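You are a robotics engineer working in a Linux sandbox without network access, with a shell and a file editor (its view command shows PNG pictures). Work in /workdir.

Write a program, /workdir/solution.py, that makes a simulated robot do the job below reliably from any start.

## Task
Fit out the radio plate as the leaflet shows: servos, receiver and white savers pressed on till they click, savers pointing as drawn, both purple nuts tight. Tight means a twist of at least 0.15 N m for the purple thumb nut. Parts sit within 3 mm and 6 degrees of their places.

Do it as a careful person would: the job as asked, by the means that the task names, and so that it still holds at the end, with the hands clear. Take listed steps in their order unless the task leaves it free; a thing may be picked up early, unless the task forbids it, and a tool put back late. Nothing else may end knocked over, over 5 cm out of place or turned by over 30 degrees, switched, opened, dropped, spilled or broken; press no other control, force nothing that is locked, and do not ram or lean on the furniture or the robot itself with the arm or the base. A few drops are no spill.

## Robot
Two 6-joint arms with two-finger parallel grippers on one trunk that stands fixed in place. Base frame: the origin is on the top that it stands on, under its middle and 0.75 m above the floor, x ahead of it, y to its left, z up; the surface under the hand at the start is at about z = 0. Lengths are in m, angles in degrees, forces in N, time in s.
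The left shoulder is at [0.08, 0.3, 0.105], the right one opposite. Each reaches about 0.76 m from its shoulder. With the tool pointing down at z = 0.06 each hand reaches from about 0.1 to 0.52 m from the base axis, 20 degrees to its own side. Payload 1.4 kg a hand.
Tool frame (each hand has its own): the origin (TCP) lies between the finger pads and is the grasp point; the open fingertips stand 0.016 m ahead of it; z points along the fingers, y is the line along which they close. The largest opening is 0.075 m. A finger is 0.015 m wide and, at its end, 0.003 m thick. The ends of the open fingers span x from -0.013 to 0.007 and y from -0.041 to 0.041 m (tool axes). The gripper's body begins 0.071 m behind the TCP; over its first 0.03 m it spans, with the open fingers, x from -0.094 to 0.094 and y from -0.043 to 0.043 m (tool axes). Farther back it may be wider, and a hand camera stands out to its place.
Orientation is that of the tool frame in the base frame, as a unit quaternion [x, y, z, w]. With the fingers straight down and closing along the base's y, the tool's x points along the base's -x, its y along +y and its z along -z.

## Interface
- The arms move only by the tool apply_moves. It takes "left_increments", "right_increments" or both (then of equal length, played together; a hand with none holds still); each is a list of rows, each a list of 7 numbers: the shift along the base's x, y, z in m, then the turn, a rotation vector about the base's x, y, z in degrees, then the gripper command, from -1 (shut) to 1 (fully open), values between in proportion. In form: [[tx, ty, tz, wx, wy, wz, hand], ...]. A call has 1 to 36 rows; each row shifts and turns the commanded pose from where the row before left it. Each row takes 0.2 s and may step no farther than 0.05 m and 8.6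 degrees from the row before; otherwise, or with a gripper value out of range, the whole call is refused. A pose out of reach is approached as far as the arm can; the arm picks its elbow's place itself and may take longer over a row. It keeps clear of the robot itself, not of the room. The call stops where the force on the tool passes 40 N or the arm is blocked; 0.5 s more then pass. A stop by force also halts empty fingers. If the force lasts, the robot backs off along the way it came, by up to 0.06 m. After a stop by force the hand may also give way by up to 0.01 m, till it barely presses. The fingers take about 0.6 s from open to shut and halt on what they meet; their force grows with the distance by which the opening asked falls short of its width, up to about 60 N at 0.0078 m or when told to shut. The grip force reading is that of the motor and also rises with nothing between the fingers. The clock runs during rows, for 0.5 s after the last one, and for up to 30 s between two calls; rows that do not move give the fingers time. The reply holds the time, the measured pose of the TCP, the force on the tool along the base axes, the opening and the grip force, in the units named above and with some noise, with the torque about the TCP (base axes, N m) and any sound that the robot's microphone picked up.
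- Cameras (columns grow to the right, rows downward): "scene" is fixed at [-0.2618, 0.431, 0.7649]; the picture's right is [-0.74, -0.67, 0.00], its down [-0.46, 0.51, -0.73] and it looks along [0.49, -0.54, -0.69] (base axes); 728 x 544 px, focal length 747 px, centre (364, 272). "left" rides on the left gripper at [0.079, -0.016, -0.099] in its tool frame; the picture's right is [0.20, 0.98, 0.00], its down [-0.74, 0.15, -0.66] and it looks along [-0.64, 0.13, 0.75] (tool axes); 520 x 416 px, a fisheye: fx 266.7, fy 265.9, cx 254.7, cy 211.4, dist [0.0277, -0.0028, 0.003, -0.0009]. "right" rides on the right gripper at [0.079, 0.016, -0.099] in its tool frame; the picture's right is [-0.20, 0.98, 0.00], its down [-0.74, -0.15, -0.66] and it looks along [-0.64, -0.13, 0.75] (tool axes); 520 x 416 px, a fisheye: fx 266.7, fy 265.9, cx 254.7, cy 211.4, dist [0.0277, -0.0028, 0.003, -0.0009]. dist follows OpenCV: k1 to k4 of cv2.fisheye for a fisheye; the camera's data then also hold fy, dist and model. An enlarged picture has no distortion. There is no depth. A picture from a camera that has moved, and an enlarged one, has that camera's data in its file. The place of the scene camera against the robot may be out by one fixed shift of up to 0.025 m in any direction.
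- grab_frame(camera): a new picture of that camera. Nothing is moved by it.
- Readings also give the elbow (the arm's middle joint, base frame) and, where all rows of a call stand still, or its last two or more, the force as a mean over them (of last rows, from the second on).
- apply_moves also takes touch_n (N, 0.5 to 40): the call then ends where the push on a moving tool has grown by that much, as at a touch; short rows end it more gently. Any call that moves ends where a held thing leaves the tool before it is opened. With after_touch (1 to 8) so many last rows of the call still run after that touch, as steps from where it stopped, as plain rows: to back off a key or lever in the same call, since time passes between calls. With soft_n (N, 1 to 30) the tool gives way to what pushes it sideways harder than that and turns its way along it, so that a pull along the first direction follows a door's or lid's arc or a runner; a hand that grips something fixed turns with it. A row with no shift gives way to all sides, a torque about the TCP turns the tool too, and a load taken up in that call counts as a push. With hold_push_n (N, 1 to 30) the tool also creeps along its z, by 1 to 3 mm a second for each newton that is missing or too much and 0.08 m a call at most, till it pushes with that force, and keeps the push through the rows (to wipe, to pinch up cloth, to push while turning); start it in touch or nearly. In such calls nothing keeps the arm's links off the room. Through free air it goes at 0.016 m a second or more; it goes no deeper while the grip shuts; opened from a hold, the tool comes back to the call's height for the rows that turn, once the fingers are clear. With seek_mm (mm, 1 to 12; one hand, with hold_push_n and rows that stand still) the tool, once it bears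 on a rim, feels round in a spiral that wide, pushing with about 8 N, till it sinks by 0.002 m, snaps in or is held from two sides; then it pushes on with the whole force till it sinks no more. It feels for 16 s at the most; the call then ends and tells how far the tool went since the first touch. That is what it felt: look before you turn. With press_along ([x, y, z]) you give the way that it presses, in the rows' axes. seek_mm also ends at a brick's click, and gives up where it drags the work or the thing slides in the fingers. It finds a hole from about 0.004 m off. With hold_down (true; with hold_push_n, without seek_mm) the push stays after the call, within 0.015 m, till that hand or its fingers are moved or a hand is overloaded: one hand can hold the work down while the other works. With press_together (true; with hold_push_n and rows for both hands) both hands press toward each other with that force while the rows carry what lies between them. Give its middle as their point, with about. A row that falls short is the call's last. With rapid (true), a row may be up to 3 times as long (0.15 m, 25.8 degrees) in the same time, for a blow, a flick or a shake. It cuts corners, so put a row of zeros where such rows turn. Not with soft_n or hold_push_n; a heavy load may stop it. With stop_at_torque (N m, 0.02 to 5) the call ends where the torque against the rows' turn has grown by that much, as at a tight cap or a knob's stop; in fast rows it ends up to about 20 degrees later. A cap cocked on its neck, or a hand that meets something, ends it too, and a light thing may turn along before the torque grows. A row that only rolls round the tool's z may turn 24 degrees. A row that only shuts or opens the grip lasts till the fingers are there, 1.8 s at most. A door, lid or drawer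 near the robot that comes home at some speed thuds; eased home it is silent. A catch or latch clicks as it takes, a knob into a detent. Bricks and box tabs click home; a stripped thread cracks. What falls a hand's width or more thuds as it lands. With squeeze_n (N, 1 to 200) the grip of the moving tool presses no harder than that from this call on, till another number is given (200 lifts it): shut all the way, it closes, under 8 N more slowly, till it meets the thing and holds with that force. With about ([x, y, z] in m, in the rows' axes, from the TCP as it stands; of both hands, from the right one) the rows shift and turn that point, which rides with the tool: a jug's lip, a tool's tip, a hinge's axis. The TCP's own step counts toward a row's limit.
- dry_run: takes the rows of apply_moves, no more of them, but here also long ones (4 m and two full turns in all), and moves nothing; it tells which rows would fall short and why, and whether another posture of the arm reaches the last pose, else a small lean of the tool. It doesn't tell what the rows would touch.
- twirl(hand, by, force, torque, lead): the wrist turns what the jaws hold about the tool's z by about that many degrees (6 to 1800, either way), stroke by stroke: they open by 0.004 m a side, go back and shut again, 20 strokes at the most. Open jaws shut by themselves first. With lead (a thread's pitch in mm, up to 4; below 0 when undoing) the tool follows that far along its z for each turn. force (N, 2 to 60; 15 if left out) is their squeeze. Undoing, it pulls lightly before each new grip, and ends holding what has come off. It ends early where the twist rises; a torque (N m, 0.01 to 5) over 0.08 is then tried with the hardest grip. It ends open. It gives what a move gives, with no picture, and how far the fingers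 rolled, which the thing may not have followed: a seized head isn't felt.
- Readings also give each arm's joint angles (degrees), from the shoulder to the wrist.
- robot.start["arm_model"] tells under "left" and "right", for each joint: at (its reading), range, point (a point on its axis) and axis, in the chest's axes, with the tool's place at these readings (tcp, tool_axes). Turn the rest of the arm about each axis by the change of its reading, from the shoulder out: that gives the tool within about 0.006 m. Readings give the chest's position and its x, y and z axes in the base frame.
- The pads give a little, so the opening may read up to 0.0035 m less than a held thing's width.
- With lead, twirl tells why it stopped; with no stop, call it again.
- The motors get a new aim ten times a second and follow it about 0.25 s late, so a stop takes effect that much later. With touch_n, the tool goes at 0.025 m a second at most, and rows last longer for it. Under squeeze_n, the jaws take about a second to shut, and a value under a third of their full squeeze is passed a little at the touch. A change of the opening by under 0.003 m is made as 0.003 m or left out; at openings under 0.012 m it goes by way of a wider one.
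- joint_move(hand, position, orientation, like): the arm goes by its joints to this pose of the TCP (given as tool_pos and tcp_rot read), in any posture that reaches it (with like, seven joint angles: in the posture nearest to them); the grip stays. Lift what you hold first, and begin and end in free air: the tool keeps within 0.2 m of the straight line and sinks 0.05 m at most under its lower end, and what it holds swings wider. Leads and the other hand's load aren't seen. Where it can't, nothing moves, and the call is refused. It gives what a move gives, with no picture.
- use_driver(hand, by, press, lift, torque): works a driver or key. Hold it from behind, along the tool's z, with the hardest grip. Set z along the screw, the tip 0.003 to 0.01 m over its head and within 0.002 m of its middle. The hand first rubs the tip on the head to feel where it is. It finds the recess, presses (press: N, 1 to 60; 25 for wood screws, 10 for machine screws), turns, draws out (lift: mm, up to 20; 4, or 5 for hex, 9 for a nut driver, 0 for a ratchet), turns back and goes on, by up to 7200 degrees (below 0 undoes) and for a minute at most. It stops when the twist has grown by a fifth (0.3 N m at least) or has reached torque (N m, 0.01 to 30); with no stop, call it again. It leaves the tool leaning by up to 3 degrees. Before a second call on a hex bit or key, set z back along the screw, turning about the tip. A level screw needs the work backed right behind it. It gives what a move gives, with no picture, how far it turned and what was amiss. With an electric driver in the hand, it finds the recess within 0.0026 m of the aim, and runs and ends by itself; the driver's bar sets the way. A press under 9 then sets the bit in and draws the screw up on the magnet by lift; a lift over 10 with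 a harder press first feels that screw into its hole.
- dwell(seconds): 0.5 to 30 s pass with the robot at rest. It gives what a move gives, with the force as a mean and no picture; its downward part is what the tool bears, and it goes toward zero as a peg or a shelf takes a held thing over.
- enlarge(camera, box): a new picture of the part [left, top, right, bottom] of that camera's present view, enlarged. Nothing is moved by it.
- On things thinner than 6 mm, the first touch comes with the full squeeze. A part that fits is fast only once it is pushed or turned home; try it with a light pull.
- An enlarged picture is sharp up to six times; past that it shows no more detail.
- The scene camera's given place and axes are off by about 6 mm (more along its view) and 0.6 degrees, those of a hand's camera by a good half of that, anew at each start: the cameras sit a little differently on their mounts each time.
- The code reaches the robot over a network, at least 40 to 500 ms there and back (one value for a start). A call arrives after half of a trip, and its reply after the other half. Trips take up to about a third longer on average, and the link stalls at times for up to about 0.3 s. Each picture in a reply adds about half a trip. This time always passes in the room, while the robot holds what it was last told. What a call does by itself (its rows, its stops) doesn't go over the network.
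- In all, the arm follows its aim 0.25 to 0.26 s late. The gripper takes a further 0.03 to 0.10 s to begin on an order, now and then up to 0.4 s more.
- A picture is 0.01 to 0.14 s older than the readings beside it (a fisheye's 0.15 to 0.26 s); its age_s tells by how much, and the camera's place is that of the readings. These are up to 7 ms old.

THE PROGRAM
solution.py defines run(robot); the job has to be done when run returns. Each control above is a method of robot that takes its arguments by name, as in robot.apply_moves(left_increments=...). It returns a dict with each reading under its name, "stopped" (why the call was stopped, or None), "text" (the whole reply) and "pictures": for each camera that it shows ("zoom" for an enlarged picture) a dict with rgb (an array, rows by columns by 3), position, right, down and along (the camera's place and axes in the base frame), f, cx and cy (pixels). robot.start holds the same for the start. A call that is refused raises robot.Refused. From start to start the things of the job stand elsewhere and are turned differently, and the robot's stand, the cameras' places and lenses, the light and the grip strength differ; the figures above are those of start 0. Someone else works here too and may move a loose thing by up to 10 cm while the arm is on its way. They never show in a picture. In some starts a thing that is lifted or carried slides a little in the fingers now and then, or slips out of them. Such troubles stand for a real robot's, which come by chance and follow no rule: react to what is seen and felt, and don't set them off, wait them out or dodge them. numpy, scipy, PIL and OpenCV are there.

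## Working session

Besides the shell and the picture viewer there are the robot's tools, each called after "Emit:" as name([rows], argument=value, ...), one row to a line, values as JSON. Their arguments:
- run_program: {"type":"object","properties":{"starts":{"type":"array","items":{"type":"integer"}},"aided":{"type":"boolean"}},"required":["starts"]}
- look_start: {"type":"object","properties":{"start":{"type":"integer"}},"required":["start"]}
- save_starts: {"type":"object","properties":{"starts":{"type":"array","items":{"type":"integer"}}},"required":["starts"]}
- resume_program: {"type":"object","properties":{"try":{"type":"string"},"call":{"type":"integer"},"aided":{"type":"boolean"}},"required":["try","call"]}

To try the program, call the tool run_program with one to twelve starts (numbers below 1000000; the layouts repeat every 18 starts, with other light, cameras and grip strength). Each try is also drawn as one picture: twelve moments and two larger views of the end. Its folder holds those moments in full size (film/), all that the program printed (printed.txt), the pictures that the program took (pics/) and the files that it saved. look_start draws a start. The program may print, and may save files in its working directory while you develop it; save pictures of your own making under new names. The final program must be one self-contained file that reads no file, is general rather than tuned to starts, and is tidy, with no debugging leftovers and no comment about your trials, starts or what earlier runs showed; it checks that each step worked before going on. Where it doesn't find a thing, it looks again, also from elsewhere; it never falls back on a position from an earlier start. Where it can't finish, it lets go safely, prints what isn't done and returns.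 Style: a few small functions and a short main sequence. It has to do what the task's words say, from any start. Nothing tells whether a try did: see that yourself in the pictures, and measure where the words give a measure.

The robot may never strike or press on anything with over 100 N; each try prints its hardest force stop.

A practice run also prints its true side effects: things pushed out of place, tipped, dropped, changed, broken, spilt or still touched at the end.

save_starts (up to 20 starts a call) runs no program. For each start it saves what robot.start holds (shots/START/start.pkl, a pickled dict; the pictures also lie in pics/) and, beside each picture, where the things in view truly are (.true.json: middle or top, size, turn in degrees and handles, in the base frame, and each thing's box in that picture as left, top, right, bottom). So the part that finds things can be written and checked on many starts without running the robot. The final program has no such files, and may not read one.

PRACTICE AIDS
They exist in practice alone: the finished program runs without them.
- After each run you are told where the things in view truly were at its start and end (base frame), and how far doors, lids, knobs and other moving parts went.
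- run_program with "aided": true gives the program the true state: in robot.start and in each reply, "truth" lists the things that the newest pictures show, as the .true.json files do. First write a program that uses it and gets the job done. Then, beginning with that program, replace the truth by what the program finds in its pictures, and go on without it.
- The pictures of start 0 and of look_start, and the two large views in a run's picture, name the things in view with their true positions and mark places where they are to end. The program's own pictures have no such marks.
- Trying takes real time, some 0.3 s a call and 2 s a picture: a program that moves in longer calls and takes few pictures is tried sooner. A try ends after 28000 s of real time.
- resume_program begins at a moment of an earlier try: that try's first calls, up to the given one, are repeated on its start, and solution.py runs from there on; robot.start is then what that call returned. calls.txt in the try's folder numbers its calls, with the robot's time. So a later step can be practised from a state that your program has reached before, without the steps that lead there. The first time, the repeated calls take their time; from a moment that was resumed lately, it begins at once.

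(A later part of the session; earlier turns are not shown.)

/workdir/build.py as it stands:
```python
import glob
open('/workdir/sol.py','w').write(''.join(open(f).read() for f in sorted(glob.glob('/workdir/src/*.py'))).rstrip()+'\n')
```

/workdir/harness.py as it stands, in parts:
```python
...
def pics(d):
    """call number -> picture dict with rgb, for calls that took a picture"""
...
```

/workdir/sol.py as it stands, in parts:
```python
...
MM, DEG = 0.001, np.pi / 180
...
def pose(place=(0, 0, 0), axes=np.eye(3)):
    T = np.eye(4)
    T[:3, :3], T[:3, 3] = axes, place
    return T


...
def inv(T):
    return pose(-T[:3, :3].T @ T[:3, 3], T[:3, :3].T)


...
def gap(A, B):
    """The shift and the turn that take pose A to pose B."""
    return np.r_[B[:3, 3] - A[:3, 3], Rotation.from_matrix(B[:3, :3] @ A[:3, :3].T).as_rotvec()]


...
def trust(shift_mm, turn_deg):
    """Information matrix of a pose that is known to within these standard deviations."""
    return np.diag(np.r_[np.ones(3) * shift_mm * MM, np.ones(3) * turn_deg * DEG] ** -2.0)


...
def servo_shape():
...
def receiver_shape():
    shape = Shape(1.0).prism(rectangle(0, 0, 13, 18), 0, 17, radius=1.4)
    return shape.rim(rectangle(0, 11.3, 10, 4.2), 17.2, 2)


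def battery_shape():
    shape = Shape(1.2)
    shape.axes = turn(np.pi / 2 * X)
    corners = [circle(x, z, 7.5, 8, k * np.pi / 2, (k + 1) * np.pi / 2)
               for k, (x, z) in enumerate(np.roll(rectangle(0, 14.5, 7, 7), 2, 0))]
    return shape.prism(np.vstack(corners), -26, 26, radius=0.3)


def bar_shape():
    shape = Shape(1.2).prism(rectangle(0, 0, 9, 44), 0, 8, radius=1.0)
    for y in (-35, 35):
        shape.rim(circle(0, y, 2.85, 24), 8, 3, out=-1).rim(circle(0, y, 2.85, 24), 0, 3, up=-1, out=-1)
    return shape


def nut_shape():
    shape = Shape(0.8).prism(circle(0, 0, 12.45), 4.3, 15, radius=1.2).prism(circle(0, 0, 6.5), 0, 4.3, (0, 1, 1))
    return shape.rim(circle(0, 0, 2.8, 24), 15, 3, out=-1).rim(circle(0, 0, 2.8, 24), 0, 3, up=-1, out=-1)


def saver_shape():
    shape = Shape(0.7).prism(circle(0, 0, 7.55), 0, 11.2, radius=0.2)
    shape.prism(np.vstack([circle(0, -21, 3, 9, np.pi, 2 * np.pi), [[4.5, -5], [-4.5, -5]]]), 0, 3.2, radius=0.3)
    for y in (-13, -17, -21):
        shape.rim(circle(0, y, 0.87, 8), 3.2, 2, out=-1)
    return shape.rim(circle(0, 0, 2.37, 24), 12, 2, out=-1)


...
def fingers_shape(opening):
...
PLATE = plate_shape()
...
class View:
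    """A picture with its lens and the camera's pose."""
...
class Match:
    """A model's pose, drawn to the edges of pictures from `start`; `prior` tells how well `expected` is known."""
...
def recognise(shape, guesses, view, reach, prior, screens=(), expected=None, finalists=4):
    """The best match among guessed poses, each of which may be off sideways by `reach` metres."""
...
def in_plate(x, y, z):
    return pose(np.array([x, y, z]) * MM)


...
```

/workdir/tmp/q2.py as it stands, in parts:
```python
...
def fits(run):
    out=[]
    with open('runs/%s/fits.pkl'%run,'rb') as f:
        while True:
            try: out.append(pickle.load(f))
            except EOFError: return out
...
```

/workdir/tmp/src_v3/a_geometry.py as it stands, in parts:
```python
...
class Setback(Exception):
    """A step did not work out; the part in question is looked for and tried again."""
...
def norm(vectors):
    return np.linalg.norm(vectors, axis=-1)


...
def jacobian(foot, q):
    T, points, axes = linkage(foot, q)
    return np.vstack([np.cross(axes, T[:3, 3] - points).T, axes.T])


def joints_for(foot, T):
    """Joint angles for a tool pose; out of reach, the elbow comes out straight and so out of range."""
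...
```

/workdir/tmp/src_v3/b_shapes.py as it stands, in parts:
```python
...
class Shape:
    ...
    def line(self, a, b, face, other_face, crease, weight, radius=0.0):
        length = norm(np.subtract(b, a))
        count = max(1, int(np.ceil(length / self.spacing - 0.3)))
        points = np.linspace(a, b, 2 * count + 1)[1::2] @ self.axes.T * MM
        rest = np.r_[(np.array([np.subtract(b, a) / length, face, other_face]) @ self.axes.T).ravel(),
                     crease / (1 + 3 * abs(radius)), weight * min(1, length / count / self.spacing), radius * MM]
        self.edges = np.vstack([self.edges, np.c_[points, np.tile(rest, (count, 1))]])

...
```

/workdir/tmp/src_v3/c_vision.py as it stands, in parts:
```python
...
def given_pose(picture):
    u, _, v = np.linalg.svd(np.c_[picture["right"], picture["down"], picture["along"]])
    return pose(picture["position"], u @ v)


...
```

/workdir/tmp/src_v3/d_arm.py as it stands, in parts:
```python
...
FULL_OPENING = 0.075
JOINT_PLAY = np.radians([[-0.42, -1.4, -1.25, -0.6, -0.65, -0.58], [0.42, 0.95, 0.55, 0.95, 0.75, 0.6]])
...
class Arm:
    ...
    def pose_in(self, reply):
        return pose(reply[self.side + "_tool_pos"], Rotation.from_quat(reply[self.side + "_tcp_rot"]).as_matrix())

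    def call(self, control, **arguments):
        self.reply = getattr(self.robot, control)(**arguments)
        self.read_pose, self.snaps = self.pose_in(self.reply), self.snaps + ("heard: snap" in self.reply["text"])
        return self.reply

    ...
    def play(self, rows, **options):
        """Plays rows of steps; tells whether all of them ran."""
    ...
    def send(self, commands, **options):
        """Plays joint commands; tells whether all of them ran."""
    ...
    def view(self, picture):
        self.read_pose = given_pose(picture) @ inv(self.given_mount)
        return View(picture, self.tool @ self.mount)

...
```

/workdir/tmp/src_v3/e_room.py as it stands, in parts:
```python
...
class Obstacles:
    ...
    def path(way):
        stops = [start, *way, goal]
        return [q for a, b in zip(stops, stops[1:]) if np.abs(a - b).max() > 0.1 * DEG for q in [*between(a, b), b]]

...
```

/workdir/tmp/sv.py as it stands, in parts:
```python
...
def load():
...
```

```bash
cd /workdir; cat > tmp/pl.py <<'EOF'
from sol import *; import harness,glob,re,pickle,sys
np.set_printoptions(precision=1,suppress=True,linewidth=250,floatmode='fixed')
U=np.r_[[MM]*3,[DEG]*3]
SH=dict(servo=servo_shape(),receiver=receiver_shape(),battery=battery_shape(),bar=bar_shape(),nut=nut_shape(),saver=saver_shape())
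PL=[('servo',(-74,0,16)),('servo',(-30,0,16)),('receiver',(14,0,43.5)),('battery',(66,0,43.5)),('bar',(66,0,72.5)),('nut',(66,35,80.5)),('nut',(66,-35,80.5)),None,('saver',(-74,-10,56))]
for d in sorted(glob.glob('runs/034_start*')):
    if not glob.glob(d+'/fits.pkl'): continue
    P=harness.pics(d); F={}
    with open(d+'/fits.pkl','rb') as h:
        while True:
            try: e=pickle.load(h)
            except EOFError: break
            F[e['n']]=e
    steps=[(int(a),int(b)) for a,b in re.findall(r'\[(\d+)\] STEP (\d+)',open(d+'/log.txt').read())]
    for n,e in F.items():
        st=max(b for a,b in steps if a<=n)
        if e['what']=='see_plate' and e['score']<.58 and st>1 and n<900:
            S=copy(PLATE); S.planes=PLATE.planes+[pl@inv(in_plate(*p[1])) for p in PL[:st-2] if p for pl in SH[p[0]].planes]
            v=View(harness.rgb(P[n]),e['cam']); sc=[(fingers_shape(e['width']),e['tool'])]
            if n-1 in F and F[n-1]['what']=='see_held': sc.append((SH[F[n-1]['shape']],e['tool']@F[n-1]['pose']))
            M=lambda T:Match([(S,v)],T,trust(4,1),None,sc)
            m0=recognise(S,[e['plate']],v,.008,trust(4,1),sc)
            ms=[M(pose(s*4*MM)@e['plate']) for s in (0*X,X,-X,Y,-Y,Z,-Z)]; b=max(ms,key=lambda m:m.score)
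            print(d[-2:],n,'log %.2f redo %.2f'%(e['score'],m0.score),' '.join('%.2f'%m.score for m in ms),gap(e['plate'],m0.pose)/U,gap(e['plate'],b.pose)/U)
EOF
./py tmp/pl.py
```

```text
54 299 log 0.57 redo 0.43 0.57 0.26 0.57 0.35 0.38 0.57 0.35 [-2.8  1.7 -0.3 -0.3  0.2  0.2] [-1.7  0.3  0.6 -0.1  0.7 -0.0]
54 304 log 0.44 redo 0.43 0.55 0.30 0.54 0.30 0.41 0.53 0.39 [-2.7  1.4 -1.7 -0.7  0.2  0.1] [-0.5  0.0  0.3 -0.4  0.4 -0.1]
54 330 log 0.48 redo 0.48 0.26 0.33 0.46 0.32 0.52 0.33 0.33 [-3.8 -1.8  0.2 -0.7  0.2  0.3] [-2.8 -4.4  0.1 -0.8  0.5  0.4]
54 363 log 0.56 redo 0.55 0.55 0.31 0.56 0.29 0.42 0.55 0.36 [-1.1 -0.5  0.4 -0.1  0.4 -0.1] [-1.2 -0.5  0.3 -0.1  0.5 -0.1]
54 366 log 0.53 redo 0.53 0.53 0.29 0.40 0.32 0.43 0.52 0.40 [-0.9 -0.6  0.6 -0.2  0.4  0.0] [-0.9 -0.3  0.9 -0.0  0.4 -0.1]
55 420 log 0.55 redo 0.70 0.70 0.50 0.55 0.70 0.55 0.70 0.70 [ 1.0  0.1  0.7 -0.2  0.4  0.0] [ 1.0  0.0  0.7 -0.2  0.4  0.0]
57 255 log 0.47 redo 0.47 0.70 0.25 0.14 0.70 0.43 0.70 0.70 [1.1 4.1 0.4 0.1 0.2 0.1] [0.3 1.8 0.3 0.1 0.1 0.1]
57 298 log 0.46 redo 0.46 0.45 0.25 0.43 0.69 0.24 0.69 0.27 [0.3 5.2 0.0 0.0 0.1 0.1] [-0.6  2.8 -0.1 -0.1  0.1  0.1]
57 470 log 0.53 redo 0.53 0.53 0.17 0.49 0.48 0.45 0.53 0.33 [-1.5  1.0  0.1  0.1  0.4  0.0] [-1.4  0.9  0.2  0.1  0.3  0.0]
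57 476 log 0.54 redo 0.53 0.53 0.22 0.43 0.46 0.43 0.53 0.36 [-0.6  0.9 -0.2  0.1  0.2 -0.1] [-0.6  0.8 -0.1  0.1  0.2 -0.1]
57 480 log 0.54 redo 0.54 0.54 0.31 0.44 0.48 0.44 0.53 0.36 [-0.7  0.8 -0.4  0.1  0.2 -0.1] [-0.6  0.8 -0.4  0.1  0.2 -0.0]
57 485 log 0.47 redo 0.48 0.53 0.23 0.43 0.48 0.43 0.52 0.36 [ 0.3  3.0 -0.4  0.0  0.1 -0.0] [-0.5  0.6 -0.4  0.1  0.1 -0.0]
57 518 log 0.53 redo 0.54 0.53 0.17 0.54 0.47 0.45 0.53 0.33 [-2.1  1.1  0.1  0.0  0.4 -0.0] [-2.2  1.0  0.1  0.0  0.4  0.0]
57 526 log 0.53 redo 0.53 0.53 0.23 0.44 0.47 0.44 0.53 0.32 [-0.9  0.6 -0.2  0.0  0.3 -0.1] [-0.7  0.5 -0.0  0.0  0.2 -0.1]
57 529 log 0.53 redo 0.53 0.53 0.44 0.53 0.48 0.43 0.53 0.33 [-0.6  0.2 -0.8  0.0  0.3 -0.1] [-0.8  0.2 -1.0 -0.0  0.4 -0.1]
57 536 log 0.43 redo 0.43 0.52 0.23 0.44 0.47 0.45 0.52 0.33 [-0.4  2.0 -0.4  0.0  0.2 -0.0] [-0.8  0.5 -0.2  0.0  0.2  0.0]
57 568 log 0.56 redo 0.56 0.55 0.21 0.56 0.42 0.45 0.54 0.34 [-2.0 -0.1 -0.5  0.1  0.5  0.0] [-2.2 -0.0 -0.7  0.1  0.6  0.0]
57 574 log 0.55 redo 0.55 0.55 0.25 0.55 0.42 0.43 0.54 0.31 [-1.4  0.4 -1.0  0.1  0.5  0.1] [-1.3  0.4 -1.0  0.1  0.4  0.1]
57 581 log 0.55 redo 0.55 0.55 0.32 0.55 0.42 0.43 0.54 0.32 [-1.3  0.4 -0.8  0.1  0.5  0.1] [-1.2  0.4 -0.8  0.1  0.4  0.1]
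57 588 log 0.55 redo 0.54 0.54 0.28 0.55 0.44 0.43 0.54 0.31 [-0.7  0.2 -0.2 -0.1  0.2  0.0] [-1.1  0.3 -0.7 -0.0  0.5  0.1]
57 591 log 0.53 redo 0.53 0.53 0.32 0.53 0.42 0.42 0.53 0.31 [-1.0  0.3 -0.7  0.1  0.4  0.0] [-1.1  0.3 -0.7  0.1  0.5  0.0]
57 594 log 0.53 redo 0.53 0.53 0.31 0.53 0.41 0.43 0.52 0.53 [-0.7 -0.1 -1.0  0.0  0.4  0.0] [-0.7 -0.1 -1.0  0.0  0.4  0.0]
57 598 log 0.55 redo 0.55 0.55 0.31 0.34 0.44 0.43 0.54 0.31 [-0.8  0.1 -0.5  0.0  0.4  0.0] [-0.8  0.1 -0.5  0.0  0.4  0.0]
57 603 log 0.53 redo 0.53 0.53 0.32 0.53 0.44 0.43 0.53 0.32 [-0.7 -0.1 -0.5 -0.1  0.4  0.1] [-0.8  0.2 -0.8  0.1  0.4 -0.1]
57 608 log 0.54 redo 0.54 0.54 0.32 0.35 0.41 0.43 0.53 0.32 [-0.9  0.2 -0.6  0.1  0.4 -0.0] [-0.9  0.2 -0.6  0.1  0.4 -0.0]
57 611 log 0.54 redo 0.55 0.55 0.32 0.54 0.44 0.43 0.54 0.36 [-0.7  0.0 -0.6  0.1  0.3 -0.0] [-0.7  0.0 -0.6  0.1  0.3 -0.0]
57 614 log 0.54 redo 0.54 0.54 0.42 0.54 0.45 0.42 0.54 0.35 [-0.8  0.3 -0.5  0.1  0.3 -0.0] [-0.7  0.3 -0.4  0.1  0.2 -0.0]
57 620 log 0.54 redo 0.54 0.54 0.40 0.54 0.42 0.43 0.54 0.34 [-0.8  0.2 -0.5  0.1  0.3 -0.0] [-0.8  0.2 -0.5  0.1  0.3 -0.0]
57 623 log 0.54 redo 0.54 0.54 0.31 0.54 0.42 0.43 0.53 0.34 [-0.7 -0.1 -0.4  0.1  0.4 -0.0] [-0.7 -0.1 -0.4  0.1  0.4 -0.0]
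57 629 log 0.54 redo 0.54 0.54 0.32 0.54 0.44 0.44 0.54 0.36 [-0.7  0.2 -0.6  0.0  0.3  0.0] [-0.7  0.2 -0.6  0.0  0.3  0.0]
57 632 log 0.53 redo 0.53 0.53 0.42 0.53 0.45 0.42 0.53 0.35 [-0.6  0.1 -0.5 -0.1  0.4  0.1] [-0.7  0.2 -0.6 -0.0  0.4  0.0]
60 302 log 0.56 redo 0.57 0.56 0.57 0.48 0.31 0.31 0.56 0.57 [-0.1 -0.0 -0.3 -0.1  0.0  0.0] [-0.1 -0.0 -0.3 -0.1  0.0  0.0]
60 307 log 0.54 redo 0.54 0.54 0.54 0.47 0.33 0.30 0.54 0.54 [ 0.2 -0.1 -0.2 -0.0  0.0 -0.0] [ 0.2 -0.1 -0.3 -0.0 -0.0 -0.0]
60 370 log 0.56 redo 0.56 0.56 0.56 0.39 0.45 0.37 0.56 0.56 [ 0.3  0.9 -0.9  0.0  0.4 -0.2] [ 0.3  0.9 -0.9  0.0  0.4 -0.2]
60 376 log 0.56 redo 0.55 0.55 0.54 0.38 0.46 0.37 0.54 0.56 [ 0.2  1.1 -1.3  0.1  0.2 -0.2] [ 0.1  1.1 -1.4  0.1  0.3 -0.2]
60 380 log 0.56 redo 0.56 0.56 0.53 0.38 0.45 0.38 0.55 0.56 [-0.2  0.9 -1.0  0.0  0.3 -0.1] [-0.3  1.0 -1.1  0.0  0.3 -0.1]
60 383 log 0.56 redo 0.56 0.56 0.53 0.37 0.44 0.37 0.56 0.57 [-0.2  0.7 -1.0  0.1  0.3 -0.1] [-0.3  0.7 -1.1  0.1  0.3 -0.1]
60 387 log 0.56 redo 0.56 0.56 0.53 0.39 0.45 0.47 0.56 0.56 [-0.2  0.4 -1.1  0.1  0.2 -0.1] [-0.4  0.5 -1.2  0.1  0.3 -0.1]
60 390 log 0.54 redo 0.55 0.55 0.52 0.37 0.43 0.37 0.54 0.55 [-0.1  0.5 -0.9  0.1  0.2 -0.1] [-0.2  0.5 -1.0  0.1  0.2 -0.1]
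60 487 log 0.51 redo 0.69 0.69 0.45 0.35 0.51 0.51 0.69 0.69 [ 0.6 -0.3 -0.4 -0.5 -0.1 -0.0] [ 0.6 -0.3 -0.4 -0.5 -0.1 -0.0]
60 528 log 0.57 redo 0.58 0.58 0.22 0.57 0.44 0.55 0.55 0.58 [-1.4 -0.4 -1.8  0.1  0.3 -0.1] [-0.9 -0.0 -2.3 -0.2 -0.1 -0.2]
64 710 log 0.58 redo 0.07 0.09 0.08 0.09 0.09 0.10 0.08 0.10 [-2.1 13.0  0.5 -0.1  0.0 -0.0] [ 1.0 -0.3 -3.7  0.1 -0.0 -0.1]
64 766 log 0.56 redo 0.08 0.06 0.08 0.07 0.06 0.09 0.05 0.07 [ 4.3 13.5  0.6  0.2 -0.1  0.2] [-1.5 -4.5  0.6  0.1 -0.0 -0.2]
```

```bash
cd /workdir; cat > tmp/edit1.py <<'EOF'
import re
def sub(f,a,b,n=1):
    p='/workdir/src/'+f+'.py'; s=open(p).read(); assert s.count(a)>=1,(f,a); assert n==0 or s.count(a)==n,(f,a,s.count(a)); open(p,'w').write(s.replace(a,b))
EOF
cat > tmp/e1.py <<'EOF'
import sys; sys.path.insert(0,'/workdir/tmp')
from edit1 import sub
# ---- arm
sub('d_arm','''GIVE = np.array([2.5, 8, 6, 4, 4, 4])
''','''GIVE = np.array([2.5, 8, 6, 4, 4, 4])
STIFFNESS = np.array([80, 80, 80, 18, 15, 10])  # N m for each radian
''')
sub('d_arm','''self.offsets, self.joint_play, self.opening, self.snaps = np.zeros(6), JOINT_PLAY.copy(), FULL_OPENING, 0''',
 '''self.offsets, self.joint_play, self.opening, self.clicks = np.zeros(6), JOINT_PLAY.copy(), FULL_OPENING, 0''')
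sub('d_arm','self.given_mount = self.mount = inv','self.mount = inv')
sub('d_arm','''        self.read_pose, self.snaps = self.pose_in(self.reply), self.snaps + ("heard: snap" in self.reply["text"])
''','''        heard = " ".join(line for line in self.reply["text"].splitlines() if line.startswith("heard"))
        self.clicks += heard.count("snap") - heard.count("pop")
        self.read_pose = self.pose_in(self.reply)
''')
sub('d_arm','''        if not complete or "hold_push_n" in options:
''','''        if not complete:
''')
sub('d_arm','''        self.call("joint_move", hand=self.side, position=list(self.read_pose[:3, 3]),
                  orientation=list(Rotation.from_matrix(self.read_pose[:3, :3]).as_quat()),
                  like=list(self.reply[self.side + "_joint angles"]))
        self.aim = self.read_pose
''','''        self.aim = self.read_pose
        with suppress(self.robot.Refused):
            self.call("joint_move", hand=self.side, position=list(self.aim[:3, 3]),
                      orientation=list(Rotation.from_matrix(self.aim[:3, :3]).as_quat()),
                      like=list(self.reply[self.side + "_joint angles"]))
''')
sub('d_arm','''    @property
    def tool(self):''','''    @property
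    def command(self):
        return joints_for(self.given_foot, self.aim) + self.offsets

    @property
    def tool(self):''')
sub('d_arm','lead = joints_for(self.given_foot, self.aim) + self.offsets - q','lead = self.command - q')
sub('d_arm','''            if self.tool[2, 3] - T[2, 3] > 0.008:
                raise Setback("something is in the way")
''','''            if norm(gap(self.tool, T)[:3]) > 0.02:
                break
''')
sub('d_arm','''< tolerance * (1 + 0.12 * attempt):
                return
''','''< tolerance * (1 + 0.12 * attempt):
                return
        if norm(gap(self.tool, T)[:3] * [1, 1, 0.5]) > 5 * MM:
            raise Setback("something is in the way")
''')
sub('d_arm','''        """Pushes down for a moment, and eases off again."""
        self.play(np.zeros((12, 6)), hold_push_n=force, press_along=[0, 0, -1])
''','''        """Pushes straight down for a moment: each joint is led by as much as its share of the force bends it."""
        rest, lead = self.command, -jacobian(self.foot, self.joints)[2] * force / STIFFNESS
        self.send([rest + lead * share for share in (0.25, 0.5, 0.75, 1, 1, 1, 1, 1, 0.6, 0.3, 0, 0)])
''')
sub('d_arm','''    def view(self, picture):
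        self.read_pose = given_pose(picture) @ inv(self.given_mount)
        return View(picture, self.tool @ self.mount)

    def picture(self):
        return self.view(self.robot.grab_frame(camera=self.side)["pictures"][self.side])

    def zoom(self, points, margin):
        """An enlarged picture of these points and `margin` metres around them."""
        whole = View(self.lens, self.tool @ self.mount)
        return self.view(enlarged(self.robot, self.side, whole, points, margin))
''','')
sub('d_arm','''            picture = enlarged(self.robot, self.side, View(self.lens, self.mount), tips, 8 * MM)
            sightings.append((shape, View(picture, self.mount)))
''','''            sightings.append((shape, View(self.zoom(put(self.tool, tips), 8 * MM).picture, self.mount)))
''')
sub('d_arm','''class SceneCamera:
    screens = []

    def __init__(self, robot):
        self.robot, self.lens = robot, robot.start["pictures"]["scene"]
        self.pose = given_pose(self.lens)

    def picture(self):
        return View(self.robot.grab_frame(camera="scene")["pictures"]["scene"], self.pose)

    def zoom(self, points, margin):
        return View(enlarged(self.robot, "scene", View(self.lens, self.pose), points, margin), self.pose)


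def enlarged(robot, camera, whole, points, margin):
    pixels = whole.pixels(points).clip(0, whole.size - 1)
    half = np.ptp(pixels, axis=0).max() / 2 + margin * whole.focal[0] / norm(np.mean(points, axis=0) - whole.eye)
    half = np.clip(half, 42, whole.size[1] / 2 - 1)
    middle = ((pixels.min(0) + pixels.max(0)) / 2).clip(half, whole.size - 1 - half)
    return robot.enlarge(camera=camera, box=[int(v) for v in (*middle - half, *middle + half)])["pictures"]["zoom"]


''','')
EOF
python3 tmp/e1.py; sed -n 1,30p src/d_arm.py; grep -n "heard" runs/034_start57/calls.txt | head -3; ./py -c "
from harness import load
for e in load('runs/034_start57'):
    if 'heard' in e[3].get('text',''): print(repr([l for l in e[3]['text'].split('\n') if 'heard' in l]))" | sort | uniq -c
```

```text
# ---------------------------------------------------------------- one arm with its camera

FULL_OPENING = 0.075
JOINT_PLAY = np.radians([[-0.42, -1.4, -1.25, -0.6, -0.65, -0.58], [0.42, 0.95, 0.55, 0.95, 0.75, 0.6]])
GIVE = np.array([2.5, 8, 6, 4, 4, 4])
STIFFNESS = np.array([80, 80, 80, 18, 15, 10])  # N m for each radian


def between(a, b):
    """Evenly spaced joint angles from a (left out) to b."""
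    return list(np.linspace(a, b, int(np.abs((b - a) / np.radians([4, 4, 4, 5, 5, 7])).max()) + 2)[1:])


class Arm:
    """Works in true poses: the offsets of its foot and joints are allowed for, and so is their friction."""

    def __init__(self, robot, side):
        self.robot, self.side, self.reply = robot, side, robot.start
        self.outward = 1 if side == "left" else -1
        self.foot = self.given_foot = FOOT * [1, self.outward, 1]
        self.offsets, self.joint_play, self.opening, self.clicks = np.zeros(6), JOINT_PLAY.copy(), FULL_OPENING, 0
        self.aim = self.read_pose = self.pose_in(robot.start)
        self.lens = robot.start["pictures"][side]
        self.mount = inv(self.read_pose) @ given_pose(self.lens)
        self.parked, self.calibrated, self.carry = True, False, None

    def pose_in(self, reply):
        return pose(reply[self.side + "_tool_pos"], Rotation.from_quat(reply[self.side + "_tcp_rot"]).as_matrix())

    def call(self, control, **arguments):
      1 ['heard: pop']
      6 ['heard: snap']
```

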